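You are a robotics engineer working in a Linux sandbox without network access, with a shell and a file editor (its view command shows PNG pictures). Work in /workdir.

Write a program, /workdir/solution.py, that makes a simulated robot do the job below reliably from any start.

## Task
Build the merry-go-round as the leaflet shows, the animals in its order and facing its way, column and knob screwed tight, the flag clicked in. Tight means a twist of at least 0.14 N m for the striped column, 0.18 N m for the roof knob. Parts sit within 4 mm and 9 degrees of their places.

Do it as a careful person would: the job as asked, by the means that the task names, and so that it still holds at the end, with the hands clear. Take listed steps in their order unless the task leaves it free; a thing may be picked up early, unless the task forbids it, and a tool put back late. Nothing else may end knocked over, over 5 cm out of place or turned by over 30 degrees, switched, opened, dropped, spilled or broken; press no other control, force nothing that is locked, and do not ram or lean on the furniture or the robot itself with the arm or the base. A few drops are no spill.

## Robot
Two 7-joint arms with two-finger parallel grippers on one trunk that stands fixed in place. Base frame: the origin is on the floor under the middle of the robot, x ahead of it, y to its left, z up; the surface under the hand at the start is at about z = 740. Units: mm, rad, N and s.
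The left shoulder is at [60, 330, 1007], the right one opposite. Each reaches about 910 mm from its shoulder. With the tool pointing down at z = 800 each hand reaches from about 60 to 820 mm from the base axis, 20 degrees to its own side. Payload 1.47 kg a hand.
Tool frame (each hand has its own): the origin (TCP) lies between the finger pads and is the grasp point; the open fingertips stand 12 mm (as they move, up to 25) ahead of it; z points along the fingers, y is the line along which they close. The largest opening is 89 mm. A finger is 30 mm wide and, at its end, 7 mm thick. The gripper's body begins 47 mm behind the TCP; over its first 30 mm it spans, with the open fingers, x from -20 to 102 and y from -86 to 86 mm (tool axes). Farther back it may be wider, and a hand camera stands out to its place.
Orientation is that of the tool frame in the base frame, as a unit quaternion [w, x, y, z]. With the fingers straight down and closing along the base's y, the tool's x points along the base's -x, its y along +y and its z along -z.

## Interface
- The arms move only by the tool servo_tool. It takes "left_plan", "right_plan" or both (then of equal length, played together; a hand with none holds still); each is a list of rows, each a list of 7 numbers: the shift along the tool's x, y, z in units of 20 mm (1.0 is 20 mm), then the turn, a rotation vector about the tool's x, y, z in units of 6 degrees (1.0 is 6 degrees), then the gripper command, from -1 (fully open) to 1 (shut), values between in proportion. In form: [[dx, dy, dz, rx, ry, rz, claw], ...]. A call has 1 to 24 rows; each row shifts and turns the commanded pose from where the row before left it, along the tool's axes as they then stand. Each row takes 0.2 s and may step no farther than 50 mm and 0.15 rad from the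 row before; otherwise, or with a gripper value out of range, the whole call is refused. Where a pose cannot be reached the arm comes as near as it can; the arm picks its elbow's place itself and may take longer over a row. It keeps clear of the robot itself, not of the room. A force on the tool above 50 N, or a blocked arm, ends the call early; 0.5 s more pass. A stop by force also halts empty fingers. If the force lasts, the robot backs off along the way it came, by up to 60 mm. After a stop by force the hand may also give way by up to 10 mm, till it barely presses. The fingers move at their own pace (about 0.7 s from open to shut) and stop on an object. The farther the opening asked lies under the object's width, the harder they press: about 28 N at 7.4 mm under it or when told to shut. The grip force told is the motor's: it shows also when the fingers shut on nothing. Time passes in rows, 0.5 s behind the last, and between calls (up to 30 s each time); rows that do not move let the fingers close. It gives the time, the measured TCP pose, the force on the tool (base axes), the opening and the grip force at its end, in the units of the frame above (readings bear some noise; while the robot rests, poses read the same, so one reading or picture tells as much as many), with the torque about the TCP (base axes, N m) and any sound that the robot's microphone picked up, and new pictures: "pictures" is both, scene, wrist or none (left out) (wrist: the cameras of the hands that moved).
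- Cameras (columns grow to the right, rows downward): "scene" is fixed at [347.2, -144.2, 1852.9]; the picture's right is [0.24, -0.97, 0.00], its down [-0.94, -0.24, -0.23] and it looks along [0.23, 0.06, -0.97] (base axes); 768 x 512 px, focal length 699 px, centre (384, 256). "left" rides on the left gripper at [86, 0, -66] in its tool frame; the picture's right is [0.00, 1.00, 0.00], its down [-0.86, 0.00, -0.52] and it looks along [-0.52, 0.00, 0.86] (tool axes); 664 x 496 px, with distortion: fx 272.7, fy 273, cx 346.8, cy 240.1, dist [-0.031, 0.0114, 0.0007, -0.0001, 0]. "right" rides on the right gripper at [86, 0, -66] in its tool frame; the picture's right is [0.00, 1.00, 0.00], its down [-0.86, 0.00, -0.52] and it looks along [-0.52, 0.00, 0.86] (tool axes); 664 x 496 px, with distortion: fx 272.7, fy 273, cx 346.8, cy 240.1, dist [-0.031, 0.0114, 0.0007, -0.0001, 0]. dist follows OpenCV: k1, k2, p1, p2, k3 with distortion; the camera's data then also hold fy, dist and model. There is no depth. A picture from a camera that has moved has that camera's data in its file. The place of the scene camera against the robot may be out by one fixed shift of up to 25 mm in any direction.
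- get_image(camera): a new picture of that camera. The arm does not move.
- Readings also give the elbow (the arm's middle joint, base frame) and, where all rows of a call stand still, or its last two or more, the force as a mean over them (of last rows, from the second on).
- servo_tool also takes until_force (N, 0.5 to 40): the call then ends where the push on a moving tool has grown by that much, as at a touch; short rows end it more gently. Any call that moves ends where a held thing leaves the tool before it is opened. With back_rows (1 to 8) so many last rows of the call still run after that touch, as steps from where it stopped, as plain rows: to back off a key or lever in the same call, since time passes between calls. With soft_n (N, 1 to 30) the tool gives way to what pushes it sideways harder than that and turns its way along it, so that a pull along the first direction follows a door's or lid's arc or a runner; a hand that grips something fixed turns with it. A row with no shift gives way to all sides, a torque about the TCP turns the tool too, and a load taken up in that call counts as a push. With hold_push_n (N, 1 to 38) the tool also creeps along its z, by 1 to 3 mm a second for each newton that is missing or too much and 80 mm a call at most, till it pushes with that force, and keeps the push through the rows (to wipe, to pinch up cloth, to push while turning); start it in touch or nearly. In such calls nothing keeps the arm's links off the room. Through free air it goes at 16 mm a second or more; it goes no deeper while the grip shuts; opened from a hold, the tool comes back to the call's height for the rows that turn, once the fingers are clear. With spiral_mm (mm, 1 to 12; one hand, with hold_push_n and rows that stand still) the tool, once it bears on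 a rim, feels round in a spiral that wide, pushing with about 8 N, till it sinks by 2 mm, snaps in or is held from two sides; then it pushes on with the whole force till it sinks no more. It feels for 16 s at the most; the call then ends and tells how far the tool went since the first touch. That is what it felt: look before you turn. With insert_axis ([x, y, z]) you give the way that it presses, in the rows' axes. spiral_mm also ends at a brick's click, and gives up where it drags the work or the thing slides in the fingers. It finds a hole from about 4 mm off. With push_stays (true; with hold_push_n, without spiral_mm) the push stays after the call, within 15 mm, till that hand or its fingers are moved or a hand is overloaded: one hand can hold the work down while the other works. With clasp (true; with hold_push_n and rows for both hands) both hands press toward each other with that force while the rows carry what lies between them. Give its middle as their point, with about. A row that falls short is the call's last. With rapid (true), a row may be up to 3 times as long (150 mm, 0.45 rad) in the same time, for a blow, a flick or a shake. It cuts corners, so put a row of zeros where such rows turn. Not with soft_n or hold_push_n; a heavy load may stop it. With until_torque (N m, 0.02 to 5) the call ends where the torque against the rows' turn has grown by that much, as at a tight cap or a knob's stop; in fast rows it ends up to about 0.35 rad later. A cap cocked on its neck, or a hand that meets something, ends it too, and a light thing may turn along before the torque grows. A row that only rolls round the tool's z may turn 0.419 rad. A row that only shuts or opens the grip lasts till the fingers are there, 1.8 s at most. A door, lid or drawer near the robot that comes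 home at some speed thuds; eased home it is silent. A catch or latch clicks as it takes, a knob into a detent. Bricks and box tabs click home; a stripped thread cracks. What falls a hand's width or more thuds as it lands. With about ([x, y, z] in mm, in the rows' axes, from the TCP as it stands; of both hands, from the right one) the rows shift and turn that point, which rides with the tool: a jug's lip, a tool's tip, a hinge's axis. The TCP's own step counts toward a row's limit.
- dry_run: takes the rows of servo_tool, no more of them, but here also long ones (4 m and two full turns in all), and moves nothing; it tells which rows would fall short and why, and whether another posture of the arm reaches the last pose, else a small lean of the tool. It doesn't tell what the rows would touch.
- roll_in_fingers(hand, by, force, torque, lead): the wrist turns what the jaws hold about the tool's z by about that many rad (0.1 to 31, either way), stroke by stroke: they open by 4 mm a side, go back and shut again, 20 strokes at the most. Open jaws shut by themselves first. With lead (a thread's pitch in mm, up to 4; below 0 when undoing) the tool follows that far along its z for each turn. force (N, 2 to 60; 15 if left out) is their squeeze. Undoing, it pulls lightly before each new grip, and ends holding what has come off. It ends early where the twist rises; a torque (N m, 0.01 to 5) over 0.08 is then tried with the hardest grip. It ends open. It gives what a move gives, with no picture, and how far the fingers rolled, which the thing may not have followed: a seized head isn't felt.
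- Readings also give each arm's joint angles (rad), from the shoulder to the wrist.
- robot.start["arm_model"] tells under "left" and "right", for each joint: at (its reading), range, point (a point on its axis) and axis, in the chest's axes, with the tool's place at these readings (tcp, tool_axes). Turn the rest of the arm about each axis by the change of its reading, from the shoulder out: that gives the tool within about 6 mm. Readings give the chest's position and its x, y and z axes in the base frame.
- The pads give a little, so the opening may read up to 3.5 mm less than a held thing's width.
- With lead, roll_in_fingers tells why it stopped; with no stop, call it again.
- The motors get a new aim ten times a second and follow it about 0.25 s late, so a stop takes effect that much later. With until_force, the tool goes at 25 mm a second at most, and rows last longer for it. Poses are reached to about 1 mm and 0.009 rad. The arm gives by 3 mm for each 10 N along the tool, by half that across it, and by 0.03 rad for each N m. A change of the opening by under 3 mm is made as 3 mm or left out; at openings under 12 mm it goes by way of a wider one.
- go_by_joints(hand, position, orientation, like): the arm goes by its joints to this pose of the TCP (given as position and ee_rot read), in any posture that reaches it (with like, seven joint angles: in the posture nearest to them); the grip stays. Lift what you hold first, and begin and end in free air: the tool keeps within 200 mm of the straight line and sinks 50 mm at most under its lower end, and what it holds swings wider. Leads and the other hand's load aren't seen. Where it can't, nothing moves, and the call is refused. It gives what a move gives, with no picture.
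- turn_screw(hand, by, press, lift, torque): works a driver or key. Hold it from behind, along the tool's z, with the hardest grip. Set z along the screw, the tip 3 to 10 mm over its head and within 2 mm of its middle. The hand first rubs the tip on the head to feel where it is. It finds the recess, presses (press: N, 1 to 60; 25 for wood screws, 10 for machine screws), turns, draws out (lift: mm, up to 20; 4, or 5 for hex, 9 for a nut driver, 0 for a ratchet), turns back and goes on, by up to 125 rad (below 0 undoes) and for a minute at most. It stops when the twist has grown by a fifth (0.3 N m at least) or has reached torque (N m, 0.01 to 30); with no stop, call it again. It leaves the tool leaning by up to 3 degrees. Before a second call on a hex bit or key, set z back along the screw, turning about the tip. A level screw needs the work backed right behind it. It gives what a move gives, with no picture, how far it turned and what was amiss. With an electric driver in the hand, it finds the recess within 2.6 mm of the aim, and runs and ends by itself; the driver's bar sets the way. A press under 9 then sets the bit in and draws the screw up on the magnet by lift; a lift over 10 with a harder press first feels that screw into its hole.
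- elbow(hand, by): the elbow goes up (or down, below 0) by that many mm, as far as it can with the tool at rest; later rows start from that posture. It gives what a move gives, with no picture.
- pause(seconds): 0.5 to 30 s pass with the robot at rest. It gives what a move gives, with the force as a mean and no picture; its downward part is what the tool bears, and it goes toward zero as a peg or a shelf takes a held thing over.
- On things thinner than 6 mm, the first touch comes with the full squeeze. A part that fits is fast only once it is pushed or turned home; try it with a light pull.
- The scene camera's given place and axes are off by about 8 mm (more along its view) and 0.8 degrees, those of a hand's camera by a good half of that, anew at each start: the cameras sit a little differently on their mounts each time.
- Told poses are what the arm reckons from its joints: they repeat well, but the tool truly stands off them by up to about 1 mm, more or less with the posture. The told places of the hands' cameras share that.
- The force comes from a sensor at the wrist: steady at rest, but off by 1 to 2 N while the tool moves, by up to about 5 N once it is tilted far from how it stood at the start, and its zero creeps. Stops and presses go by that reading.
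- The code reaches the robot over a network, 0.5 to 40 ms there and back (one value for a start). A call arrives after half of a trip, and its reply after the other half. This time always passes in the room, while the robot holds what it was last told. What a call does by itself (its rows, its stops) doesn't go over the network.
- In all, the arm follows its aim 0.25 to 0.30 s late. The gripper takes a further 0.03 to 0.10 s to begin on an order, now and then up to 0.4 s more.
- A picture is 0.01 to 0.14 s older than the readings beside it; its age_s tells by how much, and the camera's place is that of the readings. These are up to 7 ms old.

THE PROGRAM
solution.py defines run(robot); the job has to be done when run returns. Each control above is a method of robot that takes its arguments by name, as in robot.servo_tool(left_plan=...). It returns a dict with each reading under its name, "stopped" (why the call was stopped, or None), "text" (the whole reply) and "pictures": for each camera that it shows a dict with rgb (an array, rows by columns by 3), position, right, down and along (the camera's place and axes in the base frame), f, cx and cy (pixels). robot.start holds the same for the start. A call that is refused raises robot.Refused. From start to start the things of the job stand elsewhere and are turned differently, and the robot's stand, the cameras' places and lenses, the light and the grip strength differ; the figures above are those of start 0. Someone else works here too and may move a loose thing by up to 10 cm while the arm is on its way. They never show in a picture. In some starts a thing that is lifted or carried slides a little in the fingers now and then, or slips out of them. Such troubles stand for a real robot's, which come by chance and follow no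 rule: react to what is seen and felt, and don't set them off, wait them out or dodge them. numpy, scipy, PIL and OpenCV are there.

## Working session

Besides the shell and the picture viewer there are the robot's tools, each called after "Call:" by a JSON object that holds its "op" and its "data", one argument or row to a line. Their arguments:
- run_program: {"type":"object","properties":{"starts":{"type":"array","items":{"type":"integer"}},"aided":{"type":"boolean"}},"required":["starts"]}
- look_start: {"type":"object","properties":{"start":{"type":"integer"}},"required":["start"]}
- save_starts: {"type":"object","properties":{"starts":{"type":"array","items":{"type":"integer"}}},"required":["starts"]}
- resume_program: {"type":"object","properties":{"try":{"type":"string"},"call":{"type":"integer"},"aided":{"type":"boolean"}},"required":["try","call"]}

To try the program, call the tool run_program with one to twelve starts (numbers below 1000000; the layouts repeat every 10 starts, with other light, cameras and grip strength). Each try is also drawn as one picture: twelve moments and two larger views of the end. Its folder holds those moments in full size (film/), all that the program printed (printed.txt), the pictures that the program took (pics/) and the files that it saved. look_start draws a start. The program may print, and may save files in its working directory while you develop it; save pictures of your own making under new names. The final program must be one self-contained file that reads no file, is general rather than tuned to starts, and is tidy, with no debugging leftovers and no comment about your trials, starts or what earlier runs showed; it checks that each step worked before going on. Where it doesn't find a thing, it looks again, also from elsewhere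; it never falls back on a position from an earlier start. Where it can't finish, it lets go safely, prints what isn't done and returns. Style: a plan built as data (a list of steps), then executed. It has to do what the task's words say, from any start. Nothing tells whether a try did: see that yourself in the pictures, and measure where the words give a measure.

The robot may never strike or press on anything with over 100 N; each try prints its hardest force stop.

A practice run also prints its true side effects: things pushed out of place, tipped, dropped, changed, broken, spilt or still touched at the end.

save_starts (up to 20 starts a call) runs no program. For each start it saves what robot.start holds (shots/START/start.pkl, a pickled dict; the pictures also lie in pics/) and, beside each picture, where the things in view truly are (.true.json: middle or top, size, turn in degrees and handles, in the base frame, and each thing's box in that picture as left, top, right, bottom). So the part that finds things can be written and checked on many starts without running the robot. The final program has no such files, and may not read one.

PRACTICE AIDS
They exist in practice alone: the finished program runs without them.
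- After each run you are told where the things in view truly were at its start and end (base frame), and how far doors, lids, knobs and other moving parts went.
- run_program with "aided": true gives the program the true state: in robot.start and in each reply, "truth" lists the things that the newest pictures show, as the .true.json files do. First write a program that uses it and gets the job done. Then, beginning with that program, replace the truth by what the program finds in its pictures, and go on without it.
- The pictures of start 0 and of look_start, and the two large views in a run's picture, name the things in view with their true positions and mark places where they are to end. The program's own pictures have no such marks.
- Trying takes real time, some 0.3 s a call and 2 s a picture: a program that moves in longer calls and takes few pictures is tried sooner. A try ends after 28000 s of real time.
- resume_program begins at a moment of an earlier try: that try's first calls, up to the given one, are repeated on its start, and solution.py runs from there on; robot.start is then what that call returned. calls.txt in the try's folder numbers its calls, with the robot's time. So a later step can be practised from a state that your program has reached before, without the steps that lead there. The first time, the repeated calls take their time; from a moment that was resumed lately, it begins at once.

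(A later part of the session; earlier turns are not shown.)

```bash
cd /workdir && sed -n 400,773p dev/80_builder.py; cat dev/90_plan.py
```

```text
# ---------------------------------------------------------------------------------------------------- building

PITCH = 1.25                # of both threads
TWIST = 0.26                # N m; what they are tightened with
ROD_TOP, PALM = 152.6, 47.2
COLUMN_TURNERS = grips((0, 0, ROD_TOP - PALM + 9 - fingertip(32)), 32, 0, ALL_ROUND, (0,))
FLAG_PRESSERS = grips((0, 0, 68), 0, 0, ALL_ROUND, (0, 12, 24))
POLE_PUSHERS = grips((0, 0, 104), 10, 6, FOUR_SIDES, (0, 15, 30))


class Builder(Handler):
    """Carries out the steps of the plan."""

    def __init__(self, robot):
        super().__init__(robot, ['leaflet', 'base', 'platform', 'roof', 'column', 'elephant', 'rabbit', 'lion',
                                 'crown ring', 'flag', 'bearing ring', 'pony', *['pole'] * 4, 'knob', 'holder'])
        self.failures = []      # the arms and grips with which something went wrong

    def sites(self, step):
        table, seat = self.table, pose(Z * (step.seat + step.thread))
        poles = table.all('pole', built=True)
        if step.part == 'pole':
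            return [Site(table['platform'], hole(slot) @ turned(seat, Z * k * SQUARE, Z), step.travel, slot)
                    for slot in range(4) for k in range(4) if all(pole.slot != slot for pole in poles)]
        if step.host == 'pole':
            return [Site(pole, turned(seat, Z * SQUARE, Z), step.travel, pole.slot) for pole in poles
                    if not step.ahead or pole.slot == (table['pony'].slot + step.ahead) % 4]
        return [Site(table[step.host], turned(seat, Z * rad(yaw), Z), step.travel) for yaw in ALL_ROUND]

    def best(self, takes, sites, *obstacles):
        parts = {part for part, _ in takes}
        spaces = [Space([*self.table.clouds(*gone), *obstacles]) for gone in ((), parts if len(parts) == 1 else ())]
        return choose(self.arms, *spaces, takes, sites, self.failures)

    def arrange(self, takes, step):
        """The best choice for a step, also counting on turns of the platform."""
        poles = self.table.all('pole', built=True)
        for pole in poles:
            self.table.straighten(pole)
        best = self.best(takes, self.sites(step))
        for angle in (45, -45, 90, -90, 135, -135, 180) if poles and step.host in ('platform', 'pole') else ():
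            toll = 1.5 + abs(angle) / 150
            if best.cost > toll + 1.8:
                self.table.spin(rad(angle))
                choice = self.best(takes, self.sites(step))
                self.table.spin(-rad(angle))
                best = min(best, replace(choice, cost=choice.cost + toll, spin=angle), key=lambda choice: choice.cost)
        return best

    def fetch(self, step):
        """Gets the step's part into a hand that can fit it; if need be, the part or the platform is moved first."""
        bearable = 9
        for _ in range(8):
            parts = self.whereabouts(step.part)
            choice = self.arrange(grips_on(parts, final=True), step)
            try:
                if choice.cost > bearable and self.make_handy(parts[0], choice.cost):
                    bearable = 1e3
                elif choice.cost == math.inf:
                    break
                elif choice.spin:
                    self.spin(rad(np.clip(choice.spin, -90, 90)))
                else:
                    if choice.part.broad:
                        self.inspect(choice.arm, choice.site.host)
                        self.confirm_animals(choice.arm)
                    self.failures.append((choice.arm, choice.grip.name))
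                    self.pick(choice.arm, choice.part, choice.grip)
                    return choice
            except Moved:
                if any(arm.load for arm in self.arms):
                    raise
                self.failures.clear()
        raise Trouble(f'the {step.part} cannot be picked up')

    def free_spot(self, part, side):
        """A place for the part on the left (1) or right (-1) of the table, with room round it and in easy reach."""
        spots = np.array(list(itertools.product(range(380, 661, 20), side * np.arange(0, 481, 20))), float)
        room = cKDTree(np.vstack(self.table.clouds(part))[:, :2]).query(spots)[0] - part.shape.radius
        room = np.minimum(room, np.linalg.norm(spots - self.table['base'].middle[:2], axis=1) - 190)
        merit = np.minimum(room, 60) - np.linalg.norm(spots - (450, 0), axis=1) / 10 - 1e3 * (room < 25)
        return spots[np.argmax(merit)]

    def stopovers(self, part, stance, side):
        """Poses for the part on a free spot, turned this way and that."""
        spot = self.free_spot(part, side)
        return [Site(None, part.moved(stance, spot, rad(yaw))) for yaw in range(0, 360, 45)]

    def cost_from(self, T, part, sites, final=False):
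        """What it would cost to bring the part to one of the sites if it had the pose T."""
        was, part.pose = part.pose, T
        cost = self.best(grips_on([part], final), sites).cost
        part.pose = was
        return cost

    def relay(self, part, stance, cost, onward=None):
        """Sets the part down in a stance where it costs less than that to take it, either for fitting it or for
        bringing it into the onward stance; tells whether it could."""
        best, takes = Choice(cost - 2), grips_on([part], final=False)
        for side in sorted((1, -1), key=lambda side: -side * part.middle[1]):
            ends = self.stopovers(part, onward, side) if onward is not None else None
            for spot in self.stopovers(part, stance, side):
                choice = self.best(takes, [spot])
                if choice.cost < math.inf:
                    choice.cost = choice.cost / 3 + self.cost_from(spot.pose, part, ends or [spot], final=not ends)
                best = min(best, choice, key=lambda choice: choice.cost)
            if best.arm:
                self.failures.append((best.arm, best.grip.name))
                self.pick(best.arm, part, best.grip)
                self.set_down(best.arm, best.site)
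                self.failures.pop()
                return True
        return False

    def escapes(self, part, space):
        """Straight ways along the table that take a part out into free room, the most promising first."""
        cloud, spot = apply(part.pose, part.shape.cloud), self.free_spot(part, np.sign(part.middle[1]))
        outline, (low, high) = cloud[ConvexHull(cloud[:, :2]).vertices, :2], np.percentile(cloud[:, 2], (0, 100)) + 3
        things = space.points[(space.points[:, 2] < high) & (np.linalg.norm(space.points - part.middle, axis=1) < 350)]
        limits = np.where(things[:, 2] < low, math.inf, np.maximum(depths(outline, things) + 1, -6))
        rolls = part.kind.period == ROUND and abs(part.pose[2, 2]) < 0.5
        angles, ways = [angle for angle in range(0, 360, 9) if not rolls or angle % 180 in (0, 9, 18, 162, 171)], []
        for length, angle in itertools.product(range(40, 201, 20), angles):
            way = length * level(heading(part.pose[:, 2]) + rad(angle))
            room = -depths(outline + way[:2], things).max(initial=-50)
            gain = norm(part.middle[:2] - spot) - norm(part.middle[:2] + way[:2] - spot)
            if room > 8 and gain > -60 and (depths(np.vstack([outline, outline + way[:2]]), things) < limits).all():
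                ways.append((4 * room + gain - length / 3, angle, way))
        ways.sort(key=lambda option: -option[0])
        return [way for k, (_, angle, way) in enumerate(ways) if sum(other[1] == angle for other in ways[:k]) % 4 == 0]

    def best_clutch(self, part):
        """The best choice for carrying a part to a free spot in a rough grip."""
        spots = self.stopovers(part, part.resting(part.pose[2, :3]), np.sign(part.middle[1]))
        return self.best(grips_on([part], False, part.clutches()), spots[::2])

    def drags(self, part):
        """Choices for dragging a part under the fingertips; their costs count how hard it is to take afterward."""
        start, space = part.pose, Space(self.table.clouds(part))
        takes = grips_on([part], False, part.presses(space))
        for way in self.escapes(part, space)[:12]:
            poses = line(start, shifted(start, way), 10)
            choice = self.best(takes, [Site(None, poses[-1])])
            if choice.arm and min(space.hand_room(T @ choice.grip.pick, 0) for T in poses) > TIGHT:
                part.pose = poses[-1]
                choice.cost = choice.cost / 2 + min(self.best_clutch(part).cost, 15)
                part.pose = start
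                yield choice

    def drag(self, arm, part, press, way):
        self.approach(arm, part, press)
        if not arm.shift(-Z * 12, 0.8, until_force=3) and arm.shift(-Z * 2.5):
            arm.shift(way, 6, until_force=12)
        arm.shift(Z * 8, 2)
        self.let_go(arm)
        part.pose = shifted(part.pose, way)

    def haul(self, part):
        """Gets a part out into free room, carried or dragged; tells whether a hand could get at it."""
        choice = min([self.best_clutch(part), *itertools.islice(self.drags(part), 5)], key=lambda choice: choice.cost)
        if not choice.arm:
            return False
        self.failures.append((choice.arm, choice.grip.name))
        if choice.grip.width:
            self.pick(choice.arm, part, choice.grip)
            self.set_down(choice.arm, choice.site)
        else:
            self.drag(choice.arm, part, choice.grip, choice.site.pose[:3, 3] - part.pose[:3, 3])
        part.lose()
        return True

    def best_side(self, part):
        """A round part on its head is the same from all sides; this is the pose for it that suits the hands best."""
        spots = [spot for side in (1, -1) for spot in self.stopovers(part, part.resting(part.kind.falls[0]), side)]
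        return min([part.moved(part.pose, part.middle, rad(yaw)) for yaw in range(0, 360, 30)],
                   key=lambda T: self.cost_from(T, part, spots))

    def make_handy(self, part, cost):
        """Moves a part that is awkward to take, or turns over one that has fallen; tells whether it did anything."""
        kind = part.kind
        if kind.period == ROUND and part.pose[2, 2] < -0.99:
            part.pose = self.best_side(part)
        handy = part.resting(max(kind.falls if kind.lift else kind.rests, key=lambda up: part.pose[2, :3] @ up))
        if self.relay(part, handy, cost):
            return True
        stances = [part.pose, *(part.resting(up) for up in kind.falls)]
        detours = (self.relay(part, stance, cost, handy) for stance in stances)
        return cost == math.inf and (any(detours) or self.haul(part))

    def clear_site(self):
        """Moves those of the last parts away that no hand could get at once the toy has grown."""
        table = self.table
        hull = np.vstack([table['base'].pose[:3, 3] + Z * z + SHAPES['roof'].cloud for z in range(45, 166, 20)])
        for part in (table[name] for name in ('crown ring', 'knob', 'flag')):
            if part.pose is not None and self.best(grips_on([part], False), [Site(None, part.pose)], hull).cost > 8:
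                self.relay(part, part.pose, math.inf)

    def spin(self, angle):
        """Turns the platform by the top of a pole; if a pad can push it along, the fingers need not shut."""
        table, options, axis = self.table, [], self.table['platform'].pose[:3, 3]
        for arm, pole, grip in itertools.product(self.arms, table.all('pole', built=True), POLE_PUSHERS):
            ends = [turned(pole.pose @ grip.tool, Z * angle * share, axis) for share in (0, 0.5, 1)]
            q, strain = arm.joints.solve([backed(ends[0], HOVER), *ends])
            if np.abs(np.diff(q[:, 6])).max() < 2 and strain.max() < math.inf:
                space = self.space(arm)
                room = min(space.hand_room(backed(ends[0], distance), grip.opening) for distance in (0, 30, 60))
                options.append((strain.max() + crowding(room) + grip.cost / 3 + 3 * (grip.name[1] % 180 != 0)
                                + 3 * self.failures.count((arm, grip.name)), arm, pole, grip))
        cost, arm, pole, grip = min(options, key=lambda option: option[0], default=(math.inf,) + (None,) * 3)
        if cost == math.inf:
            raise Trouble('no hand can turn the platform')
        self.failures.append((arm, grip.name))
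        self.approach(arm, pole, grip)
        arm.set_gap(0 if grip.name[1] % 180 else 13)
        start, axis, shares = arm.aim, table['platform'].pose[:3, 3], np.minimum(np.linspace(0.05, 1.1, 22), 1)
        arm.follow([turned(start, Z * angle * share, axis) for share in shares], until_force=12)
        table.spin(wrap(heading(arm.tool[:3, 3] - axis) - heading(start[:3, 3] - axis)))
        self.let_go(arm)
        table.track_toy(arm.look())
        self.failures.pop()

    def fit(self, step):
        """Puts the step's part in its place; returns the arm, which is still round it, and the part."""
        choice = self.fetch(step)
        arm, part, site = choice.arm, choice.part, choice.site
        for last in (False, True):
            try:
                self.line_up(arm, site)
                self.enter(arm, site, step)
                self.lower(arm, site)
                break
            except Dropped:
                if norm((part.lost_at - apply(site.pose, part.heart))[:2]) > 8:
                    raise
                break                   # it fell right over its place, and may well be in it
            except Trouble as trouble:
                if last or isinstance(trouble, Moved) or not site.host.built:
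                    raise
        if step.host == 'pole':
            self.table.straighten(site.host)
        part.built, part.slot, part.pose = True, site.slot, site.pose
        self.failures.clear()
        return arm, part

    def release(self, arm, part, step):
        """All that a part needs which is held by its own weight."""
        self.let_go(arm)
        return arm

    def straddle(self, arm, part, ways):
        """Lets go of a part of the toy, and comes back to it from above; returns the arm that does so."""
        self.empty(arm)
        self.confirm(arm, part)
        choice = self.best([(part, grip) for grip in ways], [Site(None, part.pose)])
        if choice.cost == math.inf:
            raise Trouble(f'no hand can get over the {part.name}')
        self.failures.append((choice.arm, choice.grip.name))
        self.approach(choice.arm, part, choice.grip)
        return choice.arm

    def turn_tight(self, arm, part, step):
        """Turns what is between the fingers till it has run down its thread and is tight."""
        arm.load = None
        for _ in range(5):
            report = arm.do('roll_in_fingers', by=31, lead=PITCH, torque=TWIST)
            slip = re.search(r'at about ([\d.]+) N m', report)
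            part.turns += float(re.search(r'fingers rolled: ([\d.]+)', report)[1]) / (2 * math.pi)
            if 'rose to the torque' in report or slip and float(slip[1]) > step.torque + 0.02:
                break
        else:
            raise Trouble(f'the {part.name} does not come tight')
        arm.opening = arm.gap
        if part.turns * PITCH < step.thread / 2:
            arm.do('roll_in_fingers', by=-2 * math.pi * part.turns, lead=-PITCH)
            part.turns = 0.0
            raise Trouble(f'the {part.name} binds on its thread')
        part.pose = pose(apply(self.table[step.host].pose, Z * step.seat), part.pose[:3, :3])
        return self.release(arm, part, step)

    def screw_column(self, arm, column, step):
        """The fingers only just reach the column's body, with the palm right over the top of its rod."""
        arm = self.straddle(arm, column, COLUMN_TURNERS)
        if arm.shift(-Z * 16, 1, until_force=3):
            raise Trouble('the column is not standing on its stud')
        arm.shift(Z * 1.5)
        return self.turn_tight(arm, column, step)

    def screw_knob(self, arm, knob, step):
        if not arm.load:
            arm = self.straddle(arm, knob, [grip for grip in knob.kind.grips if grip.final])
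        return self.turn_tight(arm, knob, step)

    def push_home(self, arm, depth):
        """Pushes down ever harder till a click is heard; tells whether one was."""
        for force in (12, 22, 32, 39):
            if not clicked(arm.sounds):
                arm.shift(-Z * depth, depth / 23.5, until_force=force)
                arm.relax()
        return clicked(arm.sounds)

    def click_in(self, arm, flag, step):
        """Pushes the flag home while it is in the fingers, or else with their tips on its top."""
        if not (arm.load and self.push_home(arm, 28)):
            arm = self.straddle(arm, flag, FLAG_PRESSERS)
            arm.set_gap(0)
            home = self.push_home(arm, 22)
            arm.shift(Z * 15)
            if not home:
                raise Trouble('the flag does not click')
        return self.release(arm, flag, step)

    def put_back(self, arm):
        """Sets the load down where it was taken from, or else on a free spot."""
        part, was = arm.load, arm.taken_from
        back = Site(None, was, 14.0 * (part.kind.lift > 0 and was[2, 2] > 0.98))
        sites = [back] * bool(back.travel or self.space(arm).part_room(part, was) > 5)
        sites += [site for side in (1, -1) for site in self.stopovers(part, part.resting(was[2, :3]), side)]
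        efforts = [self.effort(arm, site) + 5 * (site is not back) for site in sites]
        for k in np.argsort(efforts)[:3]:
            if arm.load and efforts[k] < math.inf and self.safely(self.set_down, arm, sites[k]):
                part.lose()

    def let_down(self, arm):
        """Lowers the load, however it hangs, onto a free spot."""
        part, space = arm.load, self.space(arm)
        self.glide(arm, part.moved(arm.aim @ arm.hold, self.free_spot(part, arm.outward)) @ inv(arm.hold))
        way = line(arm.aim, shifted(arm.aim, Z * (TABLE_Z - arm.aim[2, 3])), 5)
        postures = arm.joints.solve(way)[0]
        rooms = [min(space.hand_room(T, arm.gap), space.arm_room(arm, [q])) for T, q in zip(way, postures)]
        arm.follow(way[:np.argmax(np.less(rooms, TIGHT))], until_force=4)
        self.let_go(arm)
        part.lose()

    def empty(self, arm):
        """Frees the hand; a loose part is put down before the fingers open."""
        if arm.load and not arm.load.built and arm.taken_from is not None:
            self.put_back(arm)
        if arm.load and not arm.load.built:
            self.let_down(arm)
        if arm.load or self.space(arm).room(arm, arm.aim) < 15:
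            self.let_go(arm)

    @staticmethod
    def safely(action, *arguments):
        """Tells whether the action went through. Whatever ends it must not keep the hands from being freed."""
        try:
            action(*arguments)
        except Exception as trouble:
            print(f'{type(trouble).__name__}: {trouble}')
            return False
        return True

    def recover(self):
        for arm in self.arms:
            self.safely(self.empty, arm)

    def attempt(self, job):
        """Has one more try at what is left of a job."""
        job.tries += 1
        if not job.placed:
            (job.arm, job.part), job.fast, job.checked = self.fit(job.step), False, False
        if not job.fast:
            job.arm, job.fast = job.step.finish(self, job.arm, job.part, job.step), True
        self.confirm(job.arm, job.part)
        job.checked = True
        self.failures.clear()

    def stand_clear(self):
        self.recover()
        for arm in self.arms:
            self.safely(self.park, arm)


# ---------------------------------------------------------------------------------------------------- the plan

@dataclass
class Step:
    part: str
    host: str                   # the part that takes it
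    seat: float                 # how high over the host's foot its own ends up
    travel: float               # how far it slides from where it enters ...
    thread: float = 0.0         # ... and how far it is then screwed
    torque: float = 0.0         # N m; the least that counts as tight
    play: float = 1.5           # how far off it may be and still go in
    ahead: int = 0              # for an animal, how many poles it rides ahead of the pony
    finish: Callable = Builder.release


TRIES = 7                                           # at each step
RIDERS = ('pony', 'elephant', 'rabbit', 'lion')     # the leaflet's order; they all face anticlockwise, seen from above

PLAN = [
    Step('bearing ring', 'base', seat=32, travel=43, play=3),
    Step('platform', 'base', seat=40, travel=35, play=3),
    Step('column', 'base', seat=75, travel=6.5, thread=5, torque=0.14, finish=Builder.screw_column),
    *(Step('pole', 'platform', seat=POLE_FOOT, travel=13.5) for _ in range(4)),
    *(Step(animal, 'pole', seat=26.5, travel=71, play=1, ahead=ahead) for ahead, animal in enumerate(RIDERS)),
    Step('roof', 'column', seat=90, travel=63),
    Step('crown ring', 'column', seat=136, travel=17),
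    Step('knob', 'column', seat=144, travel=2, thread=7, torque=0.18, play=1, finish=Builder.screw_knob),
    Step('flag', 'knob', seat=15, travel=11, play=2, finish=Builder.click_in),
]


@dataclass
class Job:
    """How far a step has got. If its part comes off again, it has to be done anew."""
    step: Step
    tries: int = 0
    arm: Arm = None
    part: Part = None
    fast: bool = False
    checked: bool = False

    @property
    def placed(self):
        return self.part is not None and self.part.built

    @property
    def done(self):
        return self.placed and self.checked


def run(robot):
    builder, jobs = Builder(robot), [Job(step) for step in PLAN]
    surveyed = any(builder.safely(builder.survey) for _ in range(2))
    if surveyed and not builder.safely(builder.clear_site):
        builder.recover()
    while (to_do := [job for job in jobs if not job.done]) and surveyed and to_do[0].tries < TRIES:
        if not builder.safely(builder.attempt, to_do[0]):
            builder.recover()
    builder.stand_clear()
    print('not done: ' + ', '.join(job.step.part for job in to_do) if to_do else 'the merry-go-round is built')
```

```bash
cd /workdir && cat tmp/w.py; ls runs/046_start132/pics | grep png | tail -32 | tr '\n' ' '; sed -n 425,513p runs/046_start132/calls.txt | awk '{printf "%s:%s:%s  ", $1,$2,substr($4,1,5)}'
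```

```text
# w.py RUN n1 n2 ... : overlay believed parts (before that picture was used) on saved views
import os; os.environ['UPTO']='89'
exec(open('/workdir/tmp/d.py').read())
def restore(f):
    p=pickle.load(open(f,'rb')); a=FakeArm(p['side']); a.mount=p['mount']; a.gain=p['gain']; v=load(f,{p['side']:a})
    tab=Table([q[0] for q in p['parts']])
    for part,q in zip(tab.parts,p['parts']): part.pose,part.built,part.slot=q[1:]
    if p['load']:
        a.hold=p['load'][1]; a.grip=Grip(**p['load'][2]); a.load=min([q for q in tab.parts if q.name==p['load'][0] and q.pose is not None],key=lambda q:norm(q.pose[:3,3]-(v.tool@a.hold)[:3,3]))
    return v,tab
def draw(v,tab,k=1.0,box=(0,0,664,400)):
    im=np.clip(v.rgb[...,::-1],0,255).astype(np.uint8)[box[1]:box[3],box[0]:box[2]]; im=cv2.resize(im,None,fx=k,fy=k,interpolation=cv2.INTER_CUBIC)
    for p in tab.parts:
        if p.pose is not None and apply(inv(v.eye),p.middle)[2]>20:
            for u in ((Edges(v,p,p.pose,tab.parts).pixels-box[:2]+.5)*k-.5).round().astype(int): cv2.circle(im,tuple(u.tolist()),0,(255,255,0),-1)
    cv2.putText(im,v.name,(3,12),0,0.45,(0,255,255)); return im
if __name__=='__main__':
    d=glob.glob(f'/workdir/runs/{sys.argv[1]}*')[0]; ims=[]
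    for a in sys.argv[2:]:
        n,*o=a.split(':'); v,tab=restore(f'{d}/v{n}.pkl')
        if o: b=tuple(map(int,o[0].split(','))); ims.append(draw(v,tab,min(664/(b[2]-b[0]),400/(b[3]-b[1])),b))
        else: ims.append(draw(v,tab))
    tile(ims,min(2,len(ims)))
417_left.png 426_left.png 436_right.png 438_right.png 445_right.png 455_left.png 457_left.png 462_left.png 466_left.png 470_left.png 480_left.png 492_right.png 494_right.png 499_right.png 504_right.png 508_right.png 559_right.png 564_right.png 570_left.png 574_left.png 580_left.png 583_left.png 586_left.png 591_left.png 601_right.png 604_right.png 607_right.png 611_right.png 614_right.png 617_right.png 622_right.png 627_right.png 425:838.1:servo  426:838.1:get_i  427:841.5:servo  428:842.5:servo  429:843.7:servo  430:845.7:servo  431:850.1:servo  432:852.1:servo  433:853.1:servo  434:854.9:servo  435:854.9:get_i  436:858.9:dry_r  437:863.7:servo  438:865.1:servo  439:866.3:servo  440:866.6:dry_r  441:872.8:servo  442:874.4:servo  443:875.7:elbow  444:878.3:servo  445:879.2:elbow  446:880.1:elbow  447:880.1:get_i  448:883.8:servo  449:883.8:get_i  450:887.5:servo  451:888.5:servo  452:890.5:servo  453:892.5:servo  454:892.6:get_i  455:893.8:dry_r  456:897.8:servo  457:901.0:servo  458:901.1:get_i  459:905.3:dry_r  460:908.0:servo  461:909.7:servo  462:909.7:get_i  463:913.1:servo  464:914.1:servo  465:915.5:servo  466:916.5:servo  467:917.5:servo  468:918.8:servo  469:919.8:servo  470:920.8:servo  471:922.1:servo  472:923.1:servo  473:924.1:servo  474:925.6:servo  475:926.6:servo  476:927.5:servo  477:928.9:servo  478:929.9:servo  479:930.9:servo  480:931.7:servo  481:932.7:servo  482:933.7:servo  483:935.1:servo  484:936.1:servo  485:937.1:servo  486:938.8:servo  487:939.8:servo  488:940.8:servo  489:942.4:servo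  490:943.4:servo  491:944.4:servo  492:946.1:servo  493:947.1:servo  494:948.1:servo  495:949.8:servo  496:950.8:servo  497:951.8:servo  498:953.0:servo  499:954.0:servo  500:955.0:servo  501:956.4:servo  502:959.1:servo  503:960.5:servo  504:961.5:servo  505:962.5:servo  506:963.8:servo  507:964.8:servo  508:966.0:servo  509:968.1:servo  510:969.5:servo  511:971.2:servo  512:971.3:get_i  513:974.1:dry_r  
```

```bash
cd /workdir && python3 -c "
import cv2,numpy as np
d='runs/046_start132/pics/'
fs=['492_right','494_right','499_right','504_right','508_right','559_right']
ims=[cv2.imread(d+f+'.png') for f in fs]
for im,f in zip(ims,fs): cv2.putText(im,f,(3,14),0,0.5,(0,255,255))
cv2.imwrite('tmp/a.png',np.vstack([np.hstack(ims[i:i+2]) for i in (0,2,4)]))"
```

```text
(no output)
```

View /workdir/tmp/a.png

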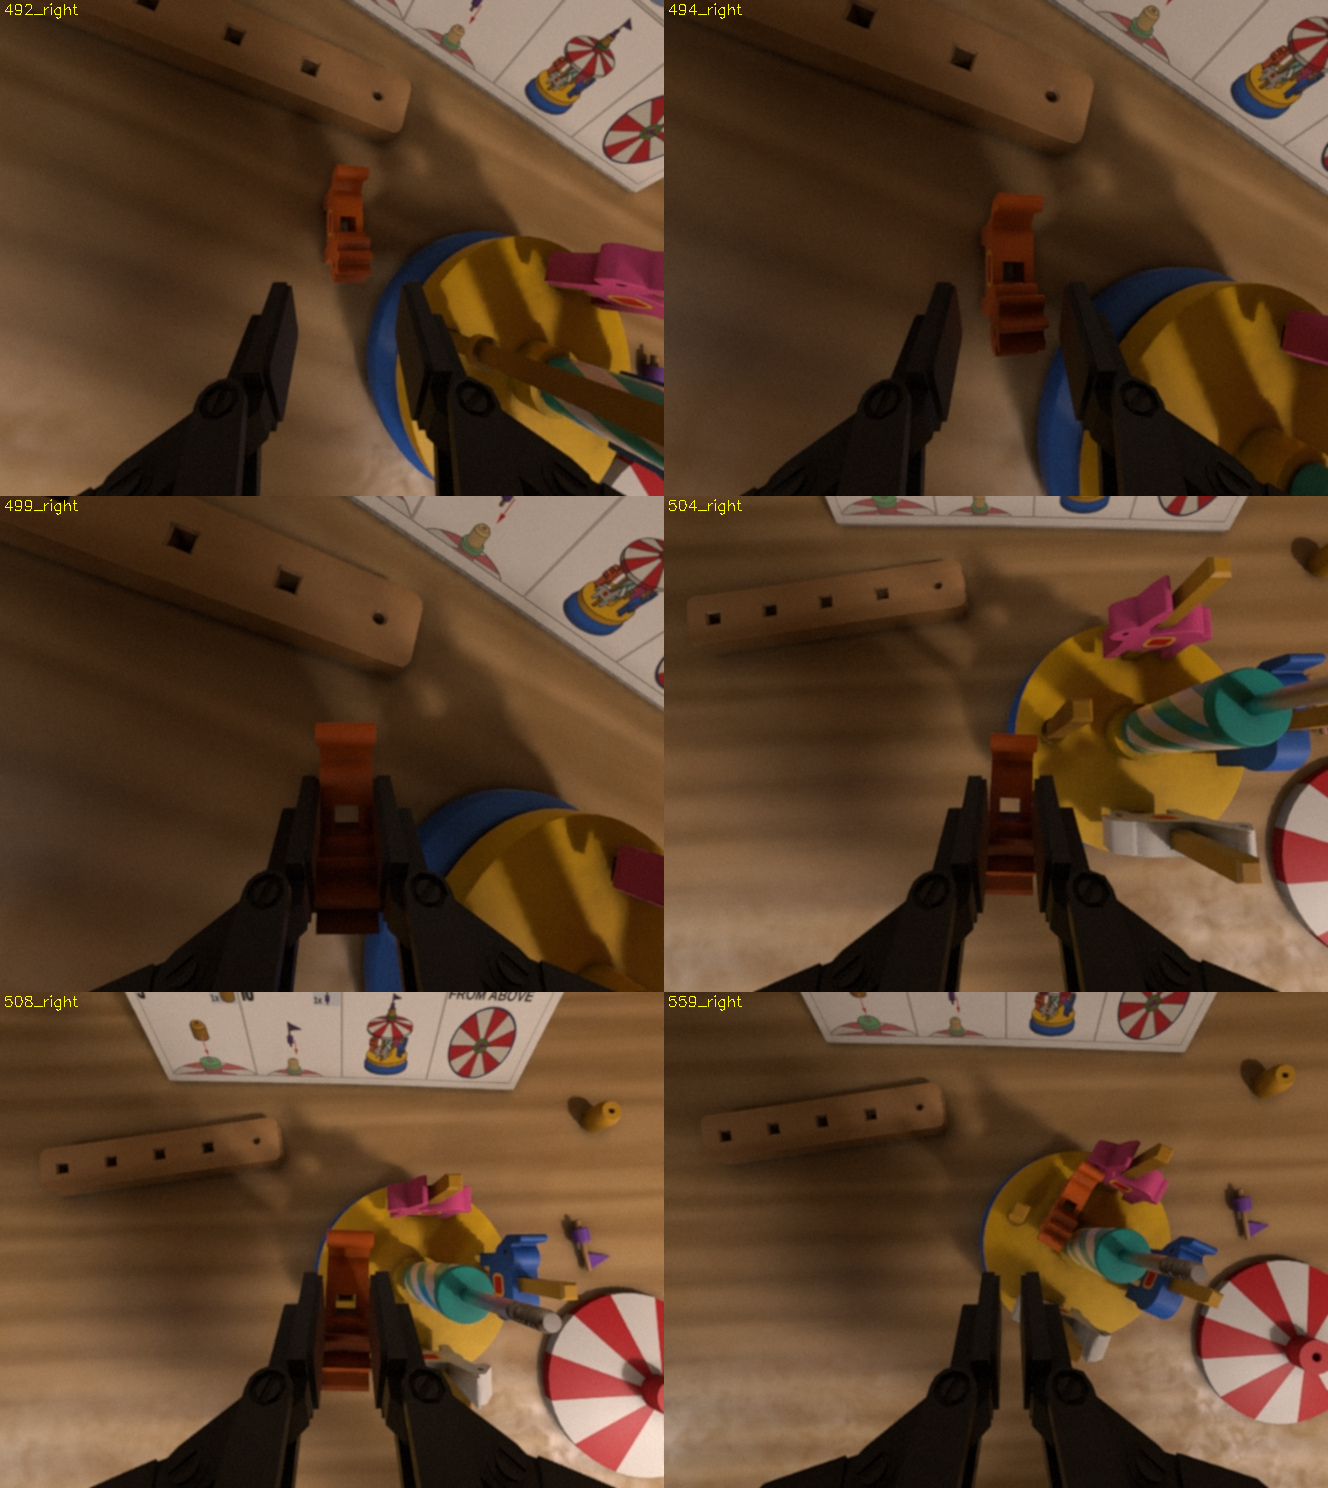

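```bash
cd /workdir && cat dev/70_table.py dev/75_choose.py; cat dev/trace.py
```

```text
# ---------------------------------------------------------------------------------------------------- the table

NUDGE = 150.0               # how far from where it was a part is looked for first
ROUGHLY = 7.0               # how far off a poor view of the toy may be
OVER_ALL = TABLE_Z + 95     # the height that clears every loose part


class Table:
    """What is known of the things on the table, kept up to date from pictures."""

    def __init__(self, names):
        self.parts = [Part(name) for name in names]

    def __getitem__(self, name):
        return next(part for part in self.parts if part.name == name)

    def all(self, name, built):
        return [part for part in self.parts if part.name == name and part.built == built]

    @property
    def toy(self):
        return [part for part in self.parts if part.built]

    @property
    def riders(self):
        """The parts that turn with the platform."""
        return [part for part in self.toy if part.name == 'platform' or part.slot is not None]

    @property
    def loose(self):
        return [part for part in self.parts if part.pose is not None and part.kind.grips and not part.built]

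    @property
    def missing(self):
        return [part for part in self.parts if part.pose is None]

    def clouds(self, *without):
        return [apply(part.pose, part.shape.cloud) for part in self.parts
                if part.pose is not None and part not in without]

    def headroom(self, load, way):
        """The height at which a load passes over the loose parts along a way, even if they have been moved since."""
        near = [part for part in self.loose if part is not load and not part.racked
                and min(norm(T[:2, 3] - part.middle[:2]) for T in way) < 100 + part.shape.radius + load.shape.radius]
        top = max((apply(part.pose, part.shape.corners)[:, 2].max() for part in near), default=TABLE_Z + 15)
        return OVER_ALL if self.missing else min(OVER_ALL, top + 20)

    def carry(self, parts, change):
        for part in parts:
            part.pose = change @ part.pose

    def spin(self, angle):
        self.carry(self.riders, turned(np.eye(4), Z * angle, self['platform'].pose[:3, 3]))

    def straighten(self, pole):
        """Takes a pole of the toy to stand upright; it has some play in its hole."""
        pole.pose = self['platform'].pose @ hole(pole.slot) @ pose(Z * POLE_FOOT)

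    def discover(self, views):
        """Looks in the pictures for the parts whose places are not known."""
        for name in dict.fromkeys(part.name for part in self.missing if part.name not in ('leaflet', 'holder')):
            wanted = [part for part in self.missing if part.name == name]
            for part, T in zip(wanted, find(views, wanted[0], wanted[0].stances, self.parts, len(wanted))):
                part.pose = T
        poles, holder = self.all('pole', built=False), self['holder']
        if holder.pose is None and sum(pole.pose is not None for pole in poles) == 4:
            holder.pose = find_holder(views, holder, poles, self.parts)[0]
            for pole in poles:
                pole.pose = pose(pole.pose[:3, 3], holder.pose[:3, :3])

    def examine(self, views, part):
        """Makes out in pictures from close by how a part lies that was found from afar; tells whether it is there."""
        rough, part.pose = part.pose, None
        self.discover(views)
        if part.pose is None and views:
            T, score = polish(views, part, rough, self.parts, True)
            part.pose = T if score > FOUND else None
        return part.pose is not None

    def relocate(self, view, part):
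        """Measures a loose part anew, at its old place or near it; tells whether the picture shows it."""
        best = settle([view], part, part.pose, self.parts, 3, True)
        if best[1] < (SEEN if part.name == 'pole' else 0.78):
            rivals = [search([view], part, T, self.parts, present=True)
                      for T in find([view], part, [part.pose], self.parts, 3, True)]
            rivals = [(T, score - 0.05) for T, score in [locate([view], part, part.pose, self.parts, 9, True), *rivals]
                      if apart(T, part.pose)[0] < (NUDGE if score > FOUND + 0.04 else 15)]
            best = max([best, *rivals], key=lambda result: result[1] - 0.04 * apart(result[0], part.pose)[1])
        part.pose = best[0] if best[1] > SEEN - 0.04 else part.pose
        return best[1] > SEEN - 0.04

    def review(self, view, *but):
        """Follows up the loose parts that are no longer where the picture should show them."""
        for part in self.loose:
            limit = SEEN - 0.1 if part.name == 'pole' else FOUND
            if (part not in but and view.scale(part.middle) > 0.55
                    and Edges(view, part, part.pose, self.parts).share > 0.8
                    and search([view], part, part.pose, self.parts, 4, present=True)[1] < limit):
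                self.relocate(view, part)

    def check_neighbours(self, views, fallen):
        """A part that falls may push others aside, topple them or knock them off the platform."""
        toy_in_sight = any(self.track_toy(view, ROUGHLY) for view in views)
        for part in self.loose + self.riders[1:] * toy_in_sight:
            clear = [view for view in views if Edges(view, part, part.pose, self.parts).share > 0.6]
            if part is fallen or len(clear) < 2:
                continue
            was = part.pose, part.built, part.slot, None
            T, score = settle(clear, part, part.pose, self.parts, 3, True)
            if score > (SEEN if part.racked or part.built else 0.7):
                part.pose = part.pose if part.built else T
                continue
            part.lose()
            self.discover(views)
            if was[1] and (part.pose is None or part.pose[2, 2] > 0.95 and part.pose[2, 3] > TABLE_Z + 30):
                part.pose, part.built, part.slot, part.lost_at = was
            elif part.pose is None:
                part.pose = was[0]

    def toy_shift(self, view):
        """How far the toy has been shifted along the table, judged by its round parts."""
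        def best(offset, span):
            self.carry(self.toy, pose(offset))
            others = [part for part in self.parts if part.slot is None]
            sets = list(filter(None, (Edges(view, part, part.pose, others, 140) for part in others if part.built)))
            self.carry(self.toy, pose(-offset))
            shift, score = best_shift(sets, span, present=span < 10)
            return offset + shift, evidence(sets, score)

        tries = [best(np.r_[x, y, 0], 21) for x, y in itertools.product(range(-120, 121, 40), repeat=2)
                 if math.hypot(x, y) < 130]
        for count, span in ((6, 10), (3, 4)):
            tries = [best(offset, span) for offset, _ in sorted(tries, key=lambda result: -result[1])[:count]]
        return max(tries, key=lambda result: result[1])[0]

    def track_toy(self, view, ignore=0.0):
        """Measures where the toy stands and how its platform is turned; shifts of less than `ignore` are left out."""
        broad = [part for part in self.toy if part.broad]
        anchor = broad[-1] if broad[-1].name != 'roof' or view.eye[2, 3] > broad[-1].pose[2, 3] + 40 else broad[-2]
        poles = self.all('pole', built=True) * (anchor.name == 'platform')
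        model = Part('platform', platform_shape(tuple(pole.slot for pole in poles))) if poles else anchor
        others = [part for part in self.parts if part is not anchor and part not in poles]
        T, score = settle([view], model, anchor.pose, others, 4, True)
        if 0 < score < 0.86:
            shift = self.toy_shift(view)
            self.carry(self.toy, pose(shift))
            rival = locate([view], model, anchor.pose, others, 4, True)
            self.carry(self.toy, pose(-shift))
            if rival[1] > max(score + 0.03, FOUND if norm(shift) > 10 else SEEN):
                T, score = rival
        turn = wrap(heading(T[:, 0]) - heading(anchor.pose[:, 0]), SQUARE) * (anchor.name == 'platform')
        if score > SEEN and max(apart(anchor.pose, T)[0], abs(turn) * HOLE_RADIUS) > ignore:
            self.move_toy(anchor, T)
            if 0 < len(poles) < 4:
                self.move_toy(anchor, refine([view], anchor, on_table(anchor.pose), self.parts, (2, 1.5)))
            if poles:
                self.track_riders(view)
        return score > SEEN

    def track_riders(self, view):
        """The platform looks the same after a quarter turn: only what stands on it tells which way round it is."""
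        riders, weights = [part for part in self.riders if part.slot is not None], [0.2, 0, 0, 0]
        for quarter in range(4):
            scores = [search([view], part, part.pose, self.parts, 2, present=True)[1] for part in riders]
            weights[quarter] += sum(score - 0.45 for score in scores if score)
            self.spin(SQUARE)
        self.spin(SQUARE * np.argmax(weights) * (len(riders) != 4))

    def move_toy(self, anchor, T):
        self.carry(self.toy, pose(np.r_[T[:2, 3] - anchor.pose[:2, 3], 0]))
        if anchor.name == 'platform':
            self.spin(wrap(heading(T[:, 0]) - heading(anchor.pose[:, 0]), SQUARE))

    def track_upright(self, view, part):
        """Measures how a pole leans, or else the toy's place by this part; tells how well the picture fits."""
        lean, play = (0.025, 0.3) if part.name == 'pole' else (0.002, 1.5)
        if part.name == 'pole':
            self.straighten(part)
        guess = Guess(part.pose, part.pose @ pose(Z * 8), (play, play, 0.4, lean, lean, 0.015))
        T = refine([view], part, guess, self.parts, (5, 3.5, 2.5, 1.5))
        score = search([view], part, T, self.parts, present=True)[1]
        if score > SEEN and part.name == 'pole':
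            part.pose = T
        elif score > SEEN and part.slot is None and Edges(view, part, T, self.parts).share > 0.6:
            self.carry(self.toy, pose(np.r_[(apply(T, part.heart) - part.middle)[:2], 0]))
        return score

    def track_load(self, view):
        """Measures how the part sits in the hand; tells how far it has slid.

        A slide straight down is readily believed; any other takes a clear gain in the picture, a swivel a clearer one.
        """
        arm, part = view.arm, view.arm.load
        frame, believed = view.tool @ pose(apply(arm.hold, arm.grip.point)), view.tool @ arm.hold

        def fit(T, slide=0.5, swivel=0.004):
            return refine([view], part, Guess(T, frame, (slide, 0.3, slide, 0.004, swivel, 0.01)), ())

        part.pose, thin = fit(believed), 0.2 * (part.name == 'pole')
        sunk = fit(max((shifted(believed, -Z * depth) for depth in (3, 4.5, 6, 7.5, 9, 11)),
                       key=lambda T: advantage(view, part, T, part.pose, 1)))
        tries = {angle: search([view], part, turned(believed, view.tool[:3, 1] * rad(angle), frame[:3, 3]), (), 8,
                               view.tool[:3, [0, 2]].T, True) for angle in range(-20, 21, 4)}
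        slid, swivelled = fit(tries[0][0], 4), fit(max(tries.values(), key=lambda result: result[1])[0], 4, 0.08)
        for rival, pixels, margin in ((sunk, 1, 0.1), (slid, 2, 0.15 + thin), (swivelled, 2, 0.35 + thin)):
            if advantage(view, part, rival, part.pose, pixels) > margin:
                part.pose = rival
        arm.hold = inv(view.tool) @ part.pose
        return apart(believed, part.pose)


# ---------------------------------------------------------------------------------------------------- choosing a grip

HOVER = 85.0                # how far back from its grip the hand stops to look
RELEASE = 8.0               # by how much the fingers open to let go
CLEAR = 24.0                # how high over its entry a part is lined up


@dataclass
class Site:
    """Where a part is to be put: its pose in the frame of the part that takes it, or on the table if there is none."""
    host: Part
    seat: np.ndarray
    travel: float = 0.0
    slot: int = None

    @property
    def pose(self):
        return self.seat if self.host is None else self.host.pose @ self.seat

    @property
    def above(self):
        """Where the part is lined up."""
        return shifted(self.pose, Z * (self.travel + CLEAR))

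    def height(self, part):
        return part.pose[2, 3] - self.pose[2, 3]


@dataclass
class Choice:
    cost: float = math.inf
    arm: Arm = None
    part: Part = None
    grip: Grip = None
    site: Site = None
    spin: int = 0               # the degrees by which the platform has to be turned first


class Ways:
    """Short straight moves of an open hand, each from a first to a last pose, and what they cost an arm."""

    def __init__(self, arm, space, moves):
        self.arm, self.space, self.moves = arm, space, moves
        poses = [T for first, last, _ in moves for T in (first, last, backed(last, 45))] or [arm.home] * 3
        q, strain = arm.joints.solve(poses)
        self.q, self.costs = q[1::3], {}
        self.strains = strain.reshape(-1, 3).max(1) + np.where(np.abs(q[::3] - self.q)[:, 6] > 2, np.inf, 0)

    def cost(self, k):
        if k not in self.costs:
            first, last, gap = self.moves[k]
            poses = [last, backed(last, 20), backed(last, 45), *(blend(last, first, share) for share in (0.3, 0.6, 1))]
            room = self.space.arm_room(self.arm, self.q[k:k + 1])
            for T in poses:
                room = min(room, self.space.hand_room(T, gap)) if room >= TIGHT else room
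            self.costs[k] = self.strains[k] + crowding(room)
        return self.costs[k]


def grips_on(parts, final, ways=None):
    """The pairs of a part and a grip that the table leaves room for."""
    takes = [(part, grip.over_table(part.pose)) for part in parts
             for grip in (part.kind.grips if ways is None else ways) if grip.final or not final]
    return [(part, grip) for part, grip in takes if grip]


def choose(arms, space, space_after, takes, sites, failures):
    """The arm, the part, the grip and the site that go together with the least strain and the most room."""
    best = Choice()
    for arm in arms:
        picks = Ways(arm, space, [(backed(part.pose @ grip.pick, HOVER), part.pose @ grip.pick, grip.opening)
                                  for part, grip in takes])
        usable = list(dict.fromkeys(grip for k, (_, grip) in enumerate(takes) if picks.strains[k] < math.inf))
        places = Ways(arm, space_after, [(site.above @ grip.tool, site.pose @ grip.tool, grip.width + RELEASE)
                                         for grip in usable for site in sites])
        options = []
        for k, (part, grip) in enumerate(takes):
            if picks.strains[k] < math.inf:
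                across = max(0, -arm.outward * part.middle[1] - 60)
                extra = grip.cost + 3 * failures.count((arm, grip.name)) + across / 100
                first = usable.index(grip) * len(sites)
                options += [(extra, k, first + n, site) for n, site in enumerate(sites)]
        for extra, k, n, site in sorted(options, key=lambda o: o[0] + picks.strains[o[1]] + places.strains[o[2]]):
            if extra + picks.strains[k] + places.strains[n] >= best.cost - 0.1:
                break
            if extra + picks.cost(k) < best.cost and extra + picks.cost(k) + places.cost(n) < best.cost:
                best = Choice(extra + picks.cost(k) + places.cost(n), arm, *takes[k], site)
    return best




# ---- development trace (not part of the final program)
import pickle, time, traceback
np.set_printoptions(suppress=True, linewidth=200, precision=1)
DEV = dict(depth=0, n=0, truth={}, t0=time.process_time(), pics=0)
TRUE_NAMES = {'merry-go-round base': 'base', 'round platform': 'platform', 'square pole': 'pole', 'striped roof': 'roof', 'striped column': 'column', 'roof knob': 'knob', 'peg flag': 'flag'}
def log(*a):
    with open('log.txt', 'a') as f: print(f"{DEV['n']:4d}" + ' ' * DEV['depth'], *a, file=f)
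def extra(l): return ' | '.join(x.split('; the commanded pose')[0][:170] for x in l['text'].split('\n') if not x.startswith(('left_', 'right_', 'chest', 'time', 'pictures', 'truth')) and 'joints allow' not in x)
def brief(v):
    if isinstance(v, Arm): return v.side[0].upper()
    if isinstance(v, Part): return v.name
    if isinstance(v, Step): return v.part
    if isinstance(v, Grip): return str(v.name)
    if isinstance(v, Site): return f"site({v.host and v.host.name},{v.slot})"
    if isinstance(v, Choice): return f'{v.cost:.1f} {brief(v.arm)} {brief(v.grip)} {brief(v.site)} spin {v.spin}'
    if isinstance(v, View): return 'v%d' % v.number
    if isinstance(v, np.ndarray) and v.shape == (4, 4): return f'{v[:3, 3].round().astype(int)}z{(v[:3, 2] * 10).round().astype(int)}x{(v[:3, 0] * 10).round().astype(int)}'
    if isinstance(v, float): return f'{v:.2f}'
    if isinstance(v, tuple) and len(v) < 4: return '(' + ','.join(map(brief, v)) + ')'
    if isinstance(v, list): return f'[{len(v)}]'
    return str(v)[:60]
def off(part):
    ts = [t for t in DEV['truth'].get(part.name, [])]
    if part.pose is None or not ts: return ''
    c = apply(part.pose, part.shape.corners); mid = apply(part.pose, part.shape.middle)
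    t = min(ts, key=lambda t: norm(np.array(t['centre']) - mid))
    return f"{part.name} off {mid - t['centre']} yaw {np.degrees(wrap(heading(part.pose[:, 0]) - rad(t['yaw']), part.kind.period or 1e-9)):.0f} tilt {t['tilt']}/{np.degrees(math.acos(min(1, part.pose[2, 2]))):.1f}"
def traced(cls, name, after=None, quiet=False):
    f = getattr(cls, name)
    def g(self, *a, **k):
        if not quiet: log(name, *map(brief, a))
        DEV['depth'] += 1
        try:
            r = f(self, *a, **k)
        except Trouble as e:
            if not hasattr(e, 'told'): e.told = 1; log('!!', type(e).__name__, e)
            raise
        finally:
            DEV['depth'] -= 1
        if quiet: log(name, *map(brief, a), '->', brief(r), after(self, *a) if after else '')
        return r
    setattr(cls, name, g)
for _n in 'calibrate_camera inspect pick line_up enter lower turn_tight make_handy relay spin straddle recover confirm seek look_round haul set_down drag clear_site unwind put_back let_down'.split():
    if hasattr(Builder, _n): traced(Builder, _n)
traced(Builder, 'sink', lambda s, a, site, b: f'h {site.height(a.load):.1f} F {a.read("contact_force")}', True); traced(Builder, "arrange", quiet=True); traced(Builder, 'lookout', quiet=True); traced(Builder, 'starts_thread', lambda s, a: f'{a.tool[:3, 3]} F {a.read("contact_force")}', True); traced(Builder, 'push_home', quiet=True)
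traced(Table, 'relocate', lambda s, v, p: off(p), True); traced(Table, 'track_upright', lambda s, v, p: off(p), True)
traced(Table, 'track_load', lambda s, v: off(v.arm.load), True); traced(Table, 'track_toy', lambda s, v, *a: off(s['platform'] if s['platform'].built else s['base']), True)
traced(Table, 'discover', lambda s, *a: ([(p.name, [(t['centre'], t['tilt']) for t in DEV['truth'].get(p.name, [])][:4 if p.lost_at is not None else 0]) for p in s.missing], [(off(p), p.middle.round()) for p in s.parts if p.lost_at is not None and p.pose is not None]), True)
_travel = Builder.travel
def travel(self, arm, goal):
    try: _travel(self, arm, goal)
    except Trouble as e: log('travel failed', brief(arm), brief(arm.aim), brief(goal), arm.read('joint angles'), e); raise
Builder.travel = travel
_look = Arm.look
def look(self):
    v = _look(self); v.number = DEV['n']; DEV['pics'] += 1
    if self.load and DEV['truth'].get(self.load.name):
        t = min(DEV['truth'][self.load.name], key=lambda t: norm(np.array(t['centre']) - self.load.middle)); c = apply(inv(self.tool), t['centre'])
        if DEV.get('held') is not self.taken_from: DEV['held'], DEV['c'] = self.taken_from, apply(self.hold, self.load.shape.middle)
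        if norm(c - DEV['c']) > 2.2: log('?? SLID', self.load.name, c - DEV['c'], 'down is', -self.tool[2, :3], 'tilt', t['tilt'])
        DEV['c'] = c
    pickle.dump(dict(DEV['picture'][self.side], tool=self.tool, gap=self.gap, side=self.side, truth=DEV['raw'], mount=self.mount, gain=self.gain, load=self.load and (self.load.name, self.hold, vars(self.grip)), parts=[(p.name, p.pose, p.built, p.slot) for p in DEV['builder'].table.parts]), open(f'v{v.number}.pkl', 'wb'))
    return v
Arm.look = look
class Spy:
    def __init__(s, robot): s.robot = robot; s.start = robot.start; s.Refused = robot.Refused
    def __getattr__(s, name):
        def call(**k):
            DEV['n'] += 1; r = getattr(s.robot, name)(**k)
            if name == 'get_image':
                DEV['picture'], DEV['raw'] = r['pictures'], r.get('truth'); DEV['truth'] = {}
                for t in r.get('truth') or []: DEV['truth'].setdefault(TRUE_NAMES.get(t['name'], t['name'].replace('wooden ', '')), []).append(t)
            elif name == 'elbow': log('elbow', k['hand'][0], round(k['by']), np.array(r[k['hand'] + '_joint angles']))
            elif name == 'dry_run':
                if 'fall short' in r['text']: log('dry', r['text'][:200].replace('\n', ' '))
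            else:
                side = k.get('hand') or ('left' if 'left_plan' in k else 'right'); e = extra(r).replace('the force on the tool changed by as much as was asked', 'touch')
                if e or name != 'servo_tool' or 'hold_push_n' in k or DEV.get('e'): log(name[:5], side[0], np.array(r[side + '_position']), 'F', np.array(r[side + '_contact_force']), 'gap', r[side + '_finger_gap'], e)
                DEV['e'] = 'touch' in e
            DEV['time'] = r.get('time', DEV.get('time'))
            if (DEV['time'] or 0) > DEV.get('until', 600): log('!! time cap'); print('time cap'); raise SystemExit
            return r
        return call
_attempt = Builder.attempt
def attempt(self, job):
    step = job.step; number = [k for k, s in enumerate(PLAN) if s is step][0]
    if number < DEV.get('skip', 0) and not job.tries:
        job.part, job.fast, job.checked, job.tries, job.arm = self.table.all(step.part, built=True)[max(0, number - 3) * (step.part == 'pole')], True, True, 1, self.arms[0]
        return
    if not job.tries:
        state = dict(step=number, parts=[(p.pose, p.built, p.slot) for p in self.table.parts], arms=[(a.mount, a.gain, a.opening) for a in self.arms], n=DEV['n'], time=DEV.get('time'))
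        pickle.dump(state, open(f'state{number}.pkl', 'wb'))
        log(f"== step {number} {step.part} t={DEV.get('time')} cpu={time.process_time() - DEV['t0']:.0f} pics={DEV['pics']}")
        if number >= STOP: raise SystemExit
        DEV['until'] = (DEV.get('time') or 1e5) + 1100
    try: _attempt(self, job)
    except Trouble: raise
    except Exception: log('!! Error', traceback.format_exc()); raise
Builder.attempt = attempt
_survey = Builder.survey
def survey(self):
    DEV['builder'] = self
    if RESUME:
        state = pickle.loads(RESUME); DEV['skip'], DEV['n'] = state['step'], state['n']; DEV['time'] = state.get('time')
        for p, v in zip(self.table.parts, state['parts']): p.pose, p.built, p.slot = v
        for a, v in zip(self.arms, state['arms']): a.mount, a.gain, a.opening = v
        return
    _survey(self)
    for a in self.arms: log('mount', a.mount[:3, 3], np.degrees(rotvec(a.mount)))
Builder.survey = survey
_run = run
def run(robot):
    try: _run(Spy(robot))
    except SystemExit: pass
    except Exception: log(traceback.format_exc()); print(traceback.format_exc()[-300:])
    log(f"== end t={DEV.get('time')} cpu={time.process_time() - DEV['t0']:.0f} pics={DEV['pics']}")
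BASES = np.array([[809, -43, 553, -39, 723, 103], [838, 8, 611, -50, 758, 199], [834, 25, 590, -29, 745, 234], [819, -178, 588, -65, 735, 150], [841, -28, 555, -31, 733, 243], [830, 53, 590, -30, 749, 188], [828, -31, 517, -12, 743, 121], [812, -62, 623, -166, 731, 110], [806, -100, 579, -52, 748, 249], [841, 151, 530, 76, 764, 305]])
_servo = Arm.servo
def servo(arm, poses, **options):
    if arm.load and DROP and not options and arm.taken_from is not None:
        base = DEV['builder'].table['base'].pose[:3, 3]
        todo = DEV.setdefault('drops', DROP.get('L%d' % np.linalg.norm(BASES - np.ravel([DEV['builder'].table[n].pose[:2, 3] for n in ('leaflet', 'base', 'holder')]), axis=1).argmin(), '').split(','))
        rng = np.random.default_rng(int(arm.taken_from[0, 3] * 100))
        far = rng.uniform(0.1, 0.9) * min(500, norm((arm.taken_from[:3, 3] - base)[:2]))
        ks = [k for k, T in enumerate(poses) if norm((apply(T @ arm.hold, arm.load.heart) - apply(arm.taken_from, arm.load.heart))[:2]) > far]
        if arm.load.name in todo and ks:
            todo.remove(arm.load.name); _servo(arm, poses[:ks[0] + 1]); log('?? practice drop', arm.load.name, arm.load.middle)
            tilt = arm.aim[:3, 1] * rng.uniform(-0.25, 0.25) * (0.4 if arm.load.broad else 1)
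            _servo(arm, line(arm.aim, turned(arm.aim, tilt, arm.load.middle)))
            arm.opening = arm.gap + 12; _servo(arm, [arm.aim]); arm.opening = 0; _servo(arm, [arm.aim])
            if arm.load: raise Trouble('practice drop failed')
    return _servo(arm, poses, **options)
Arm.servo = servo
```

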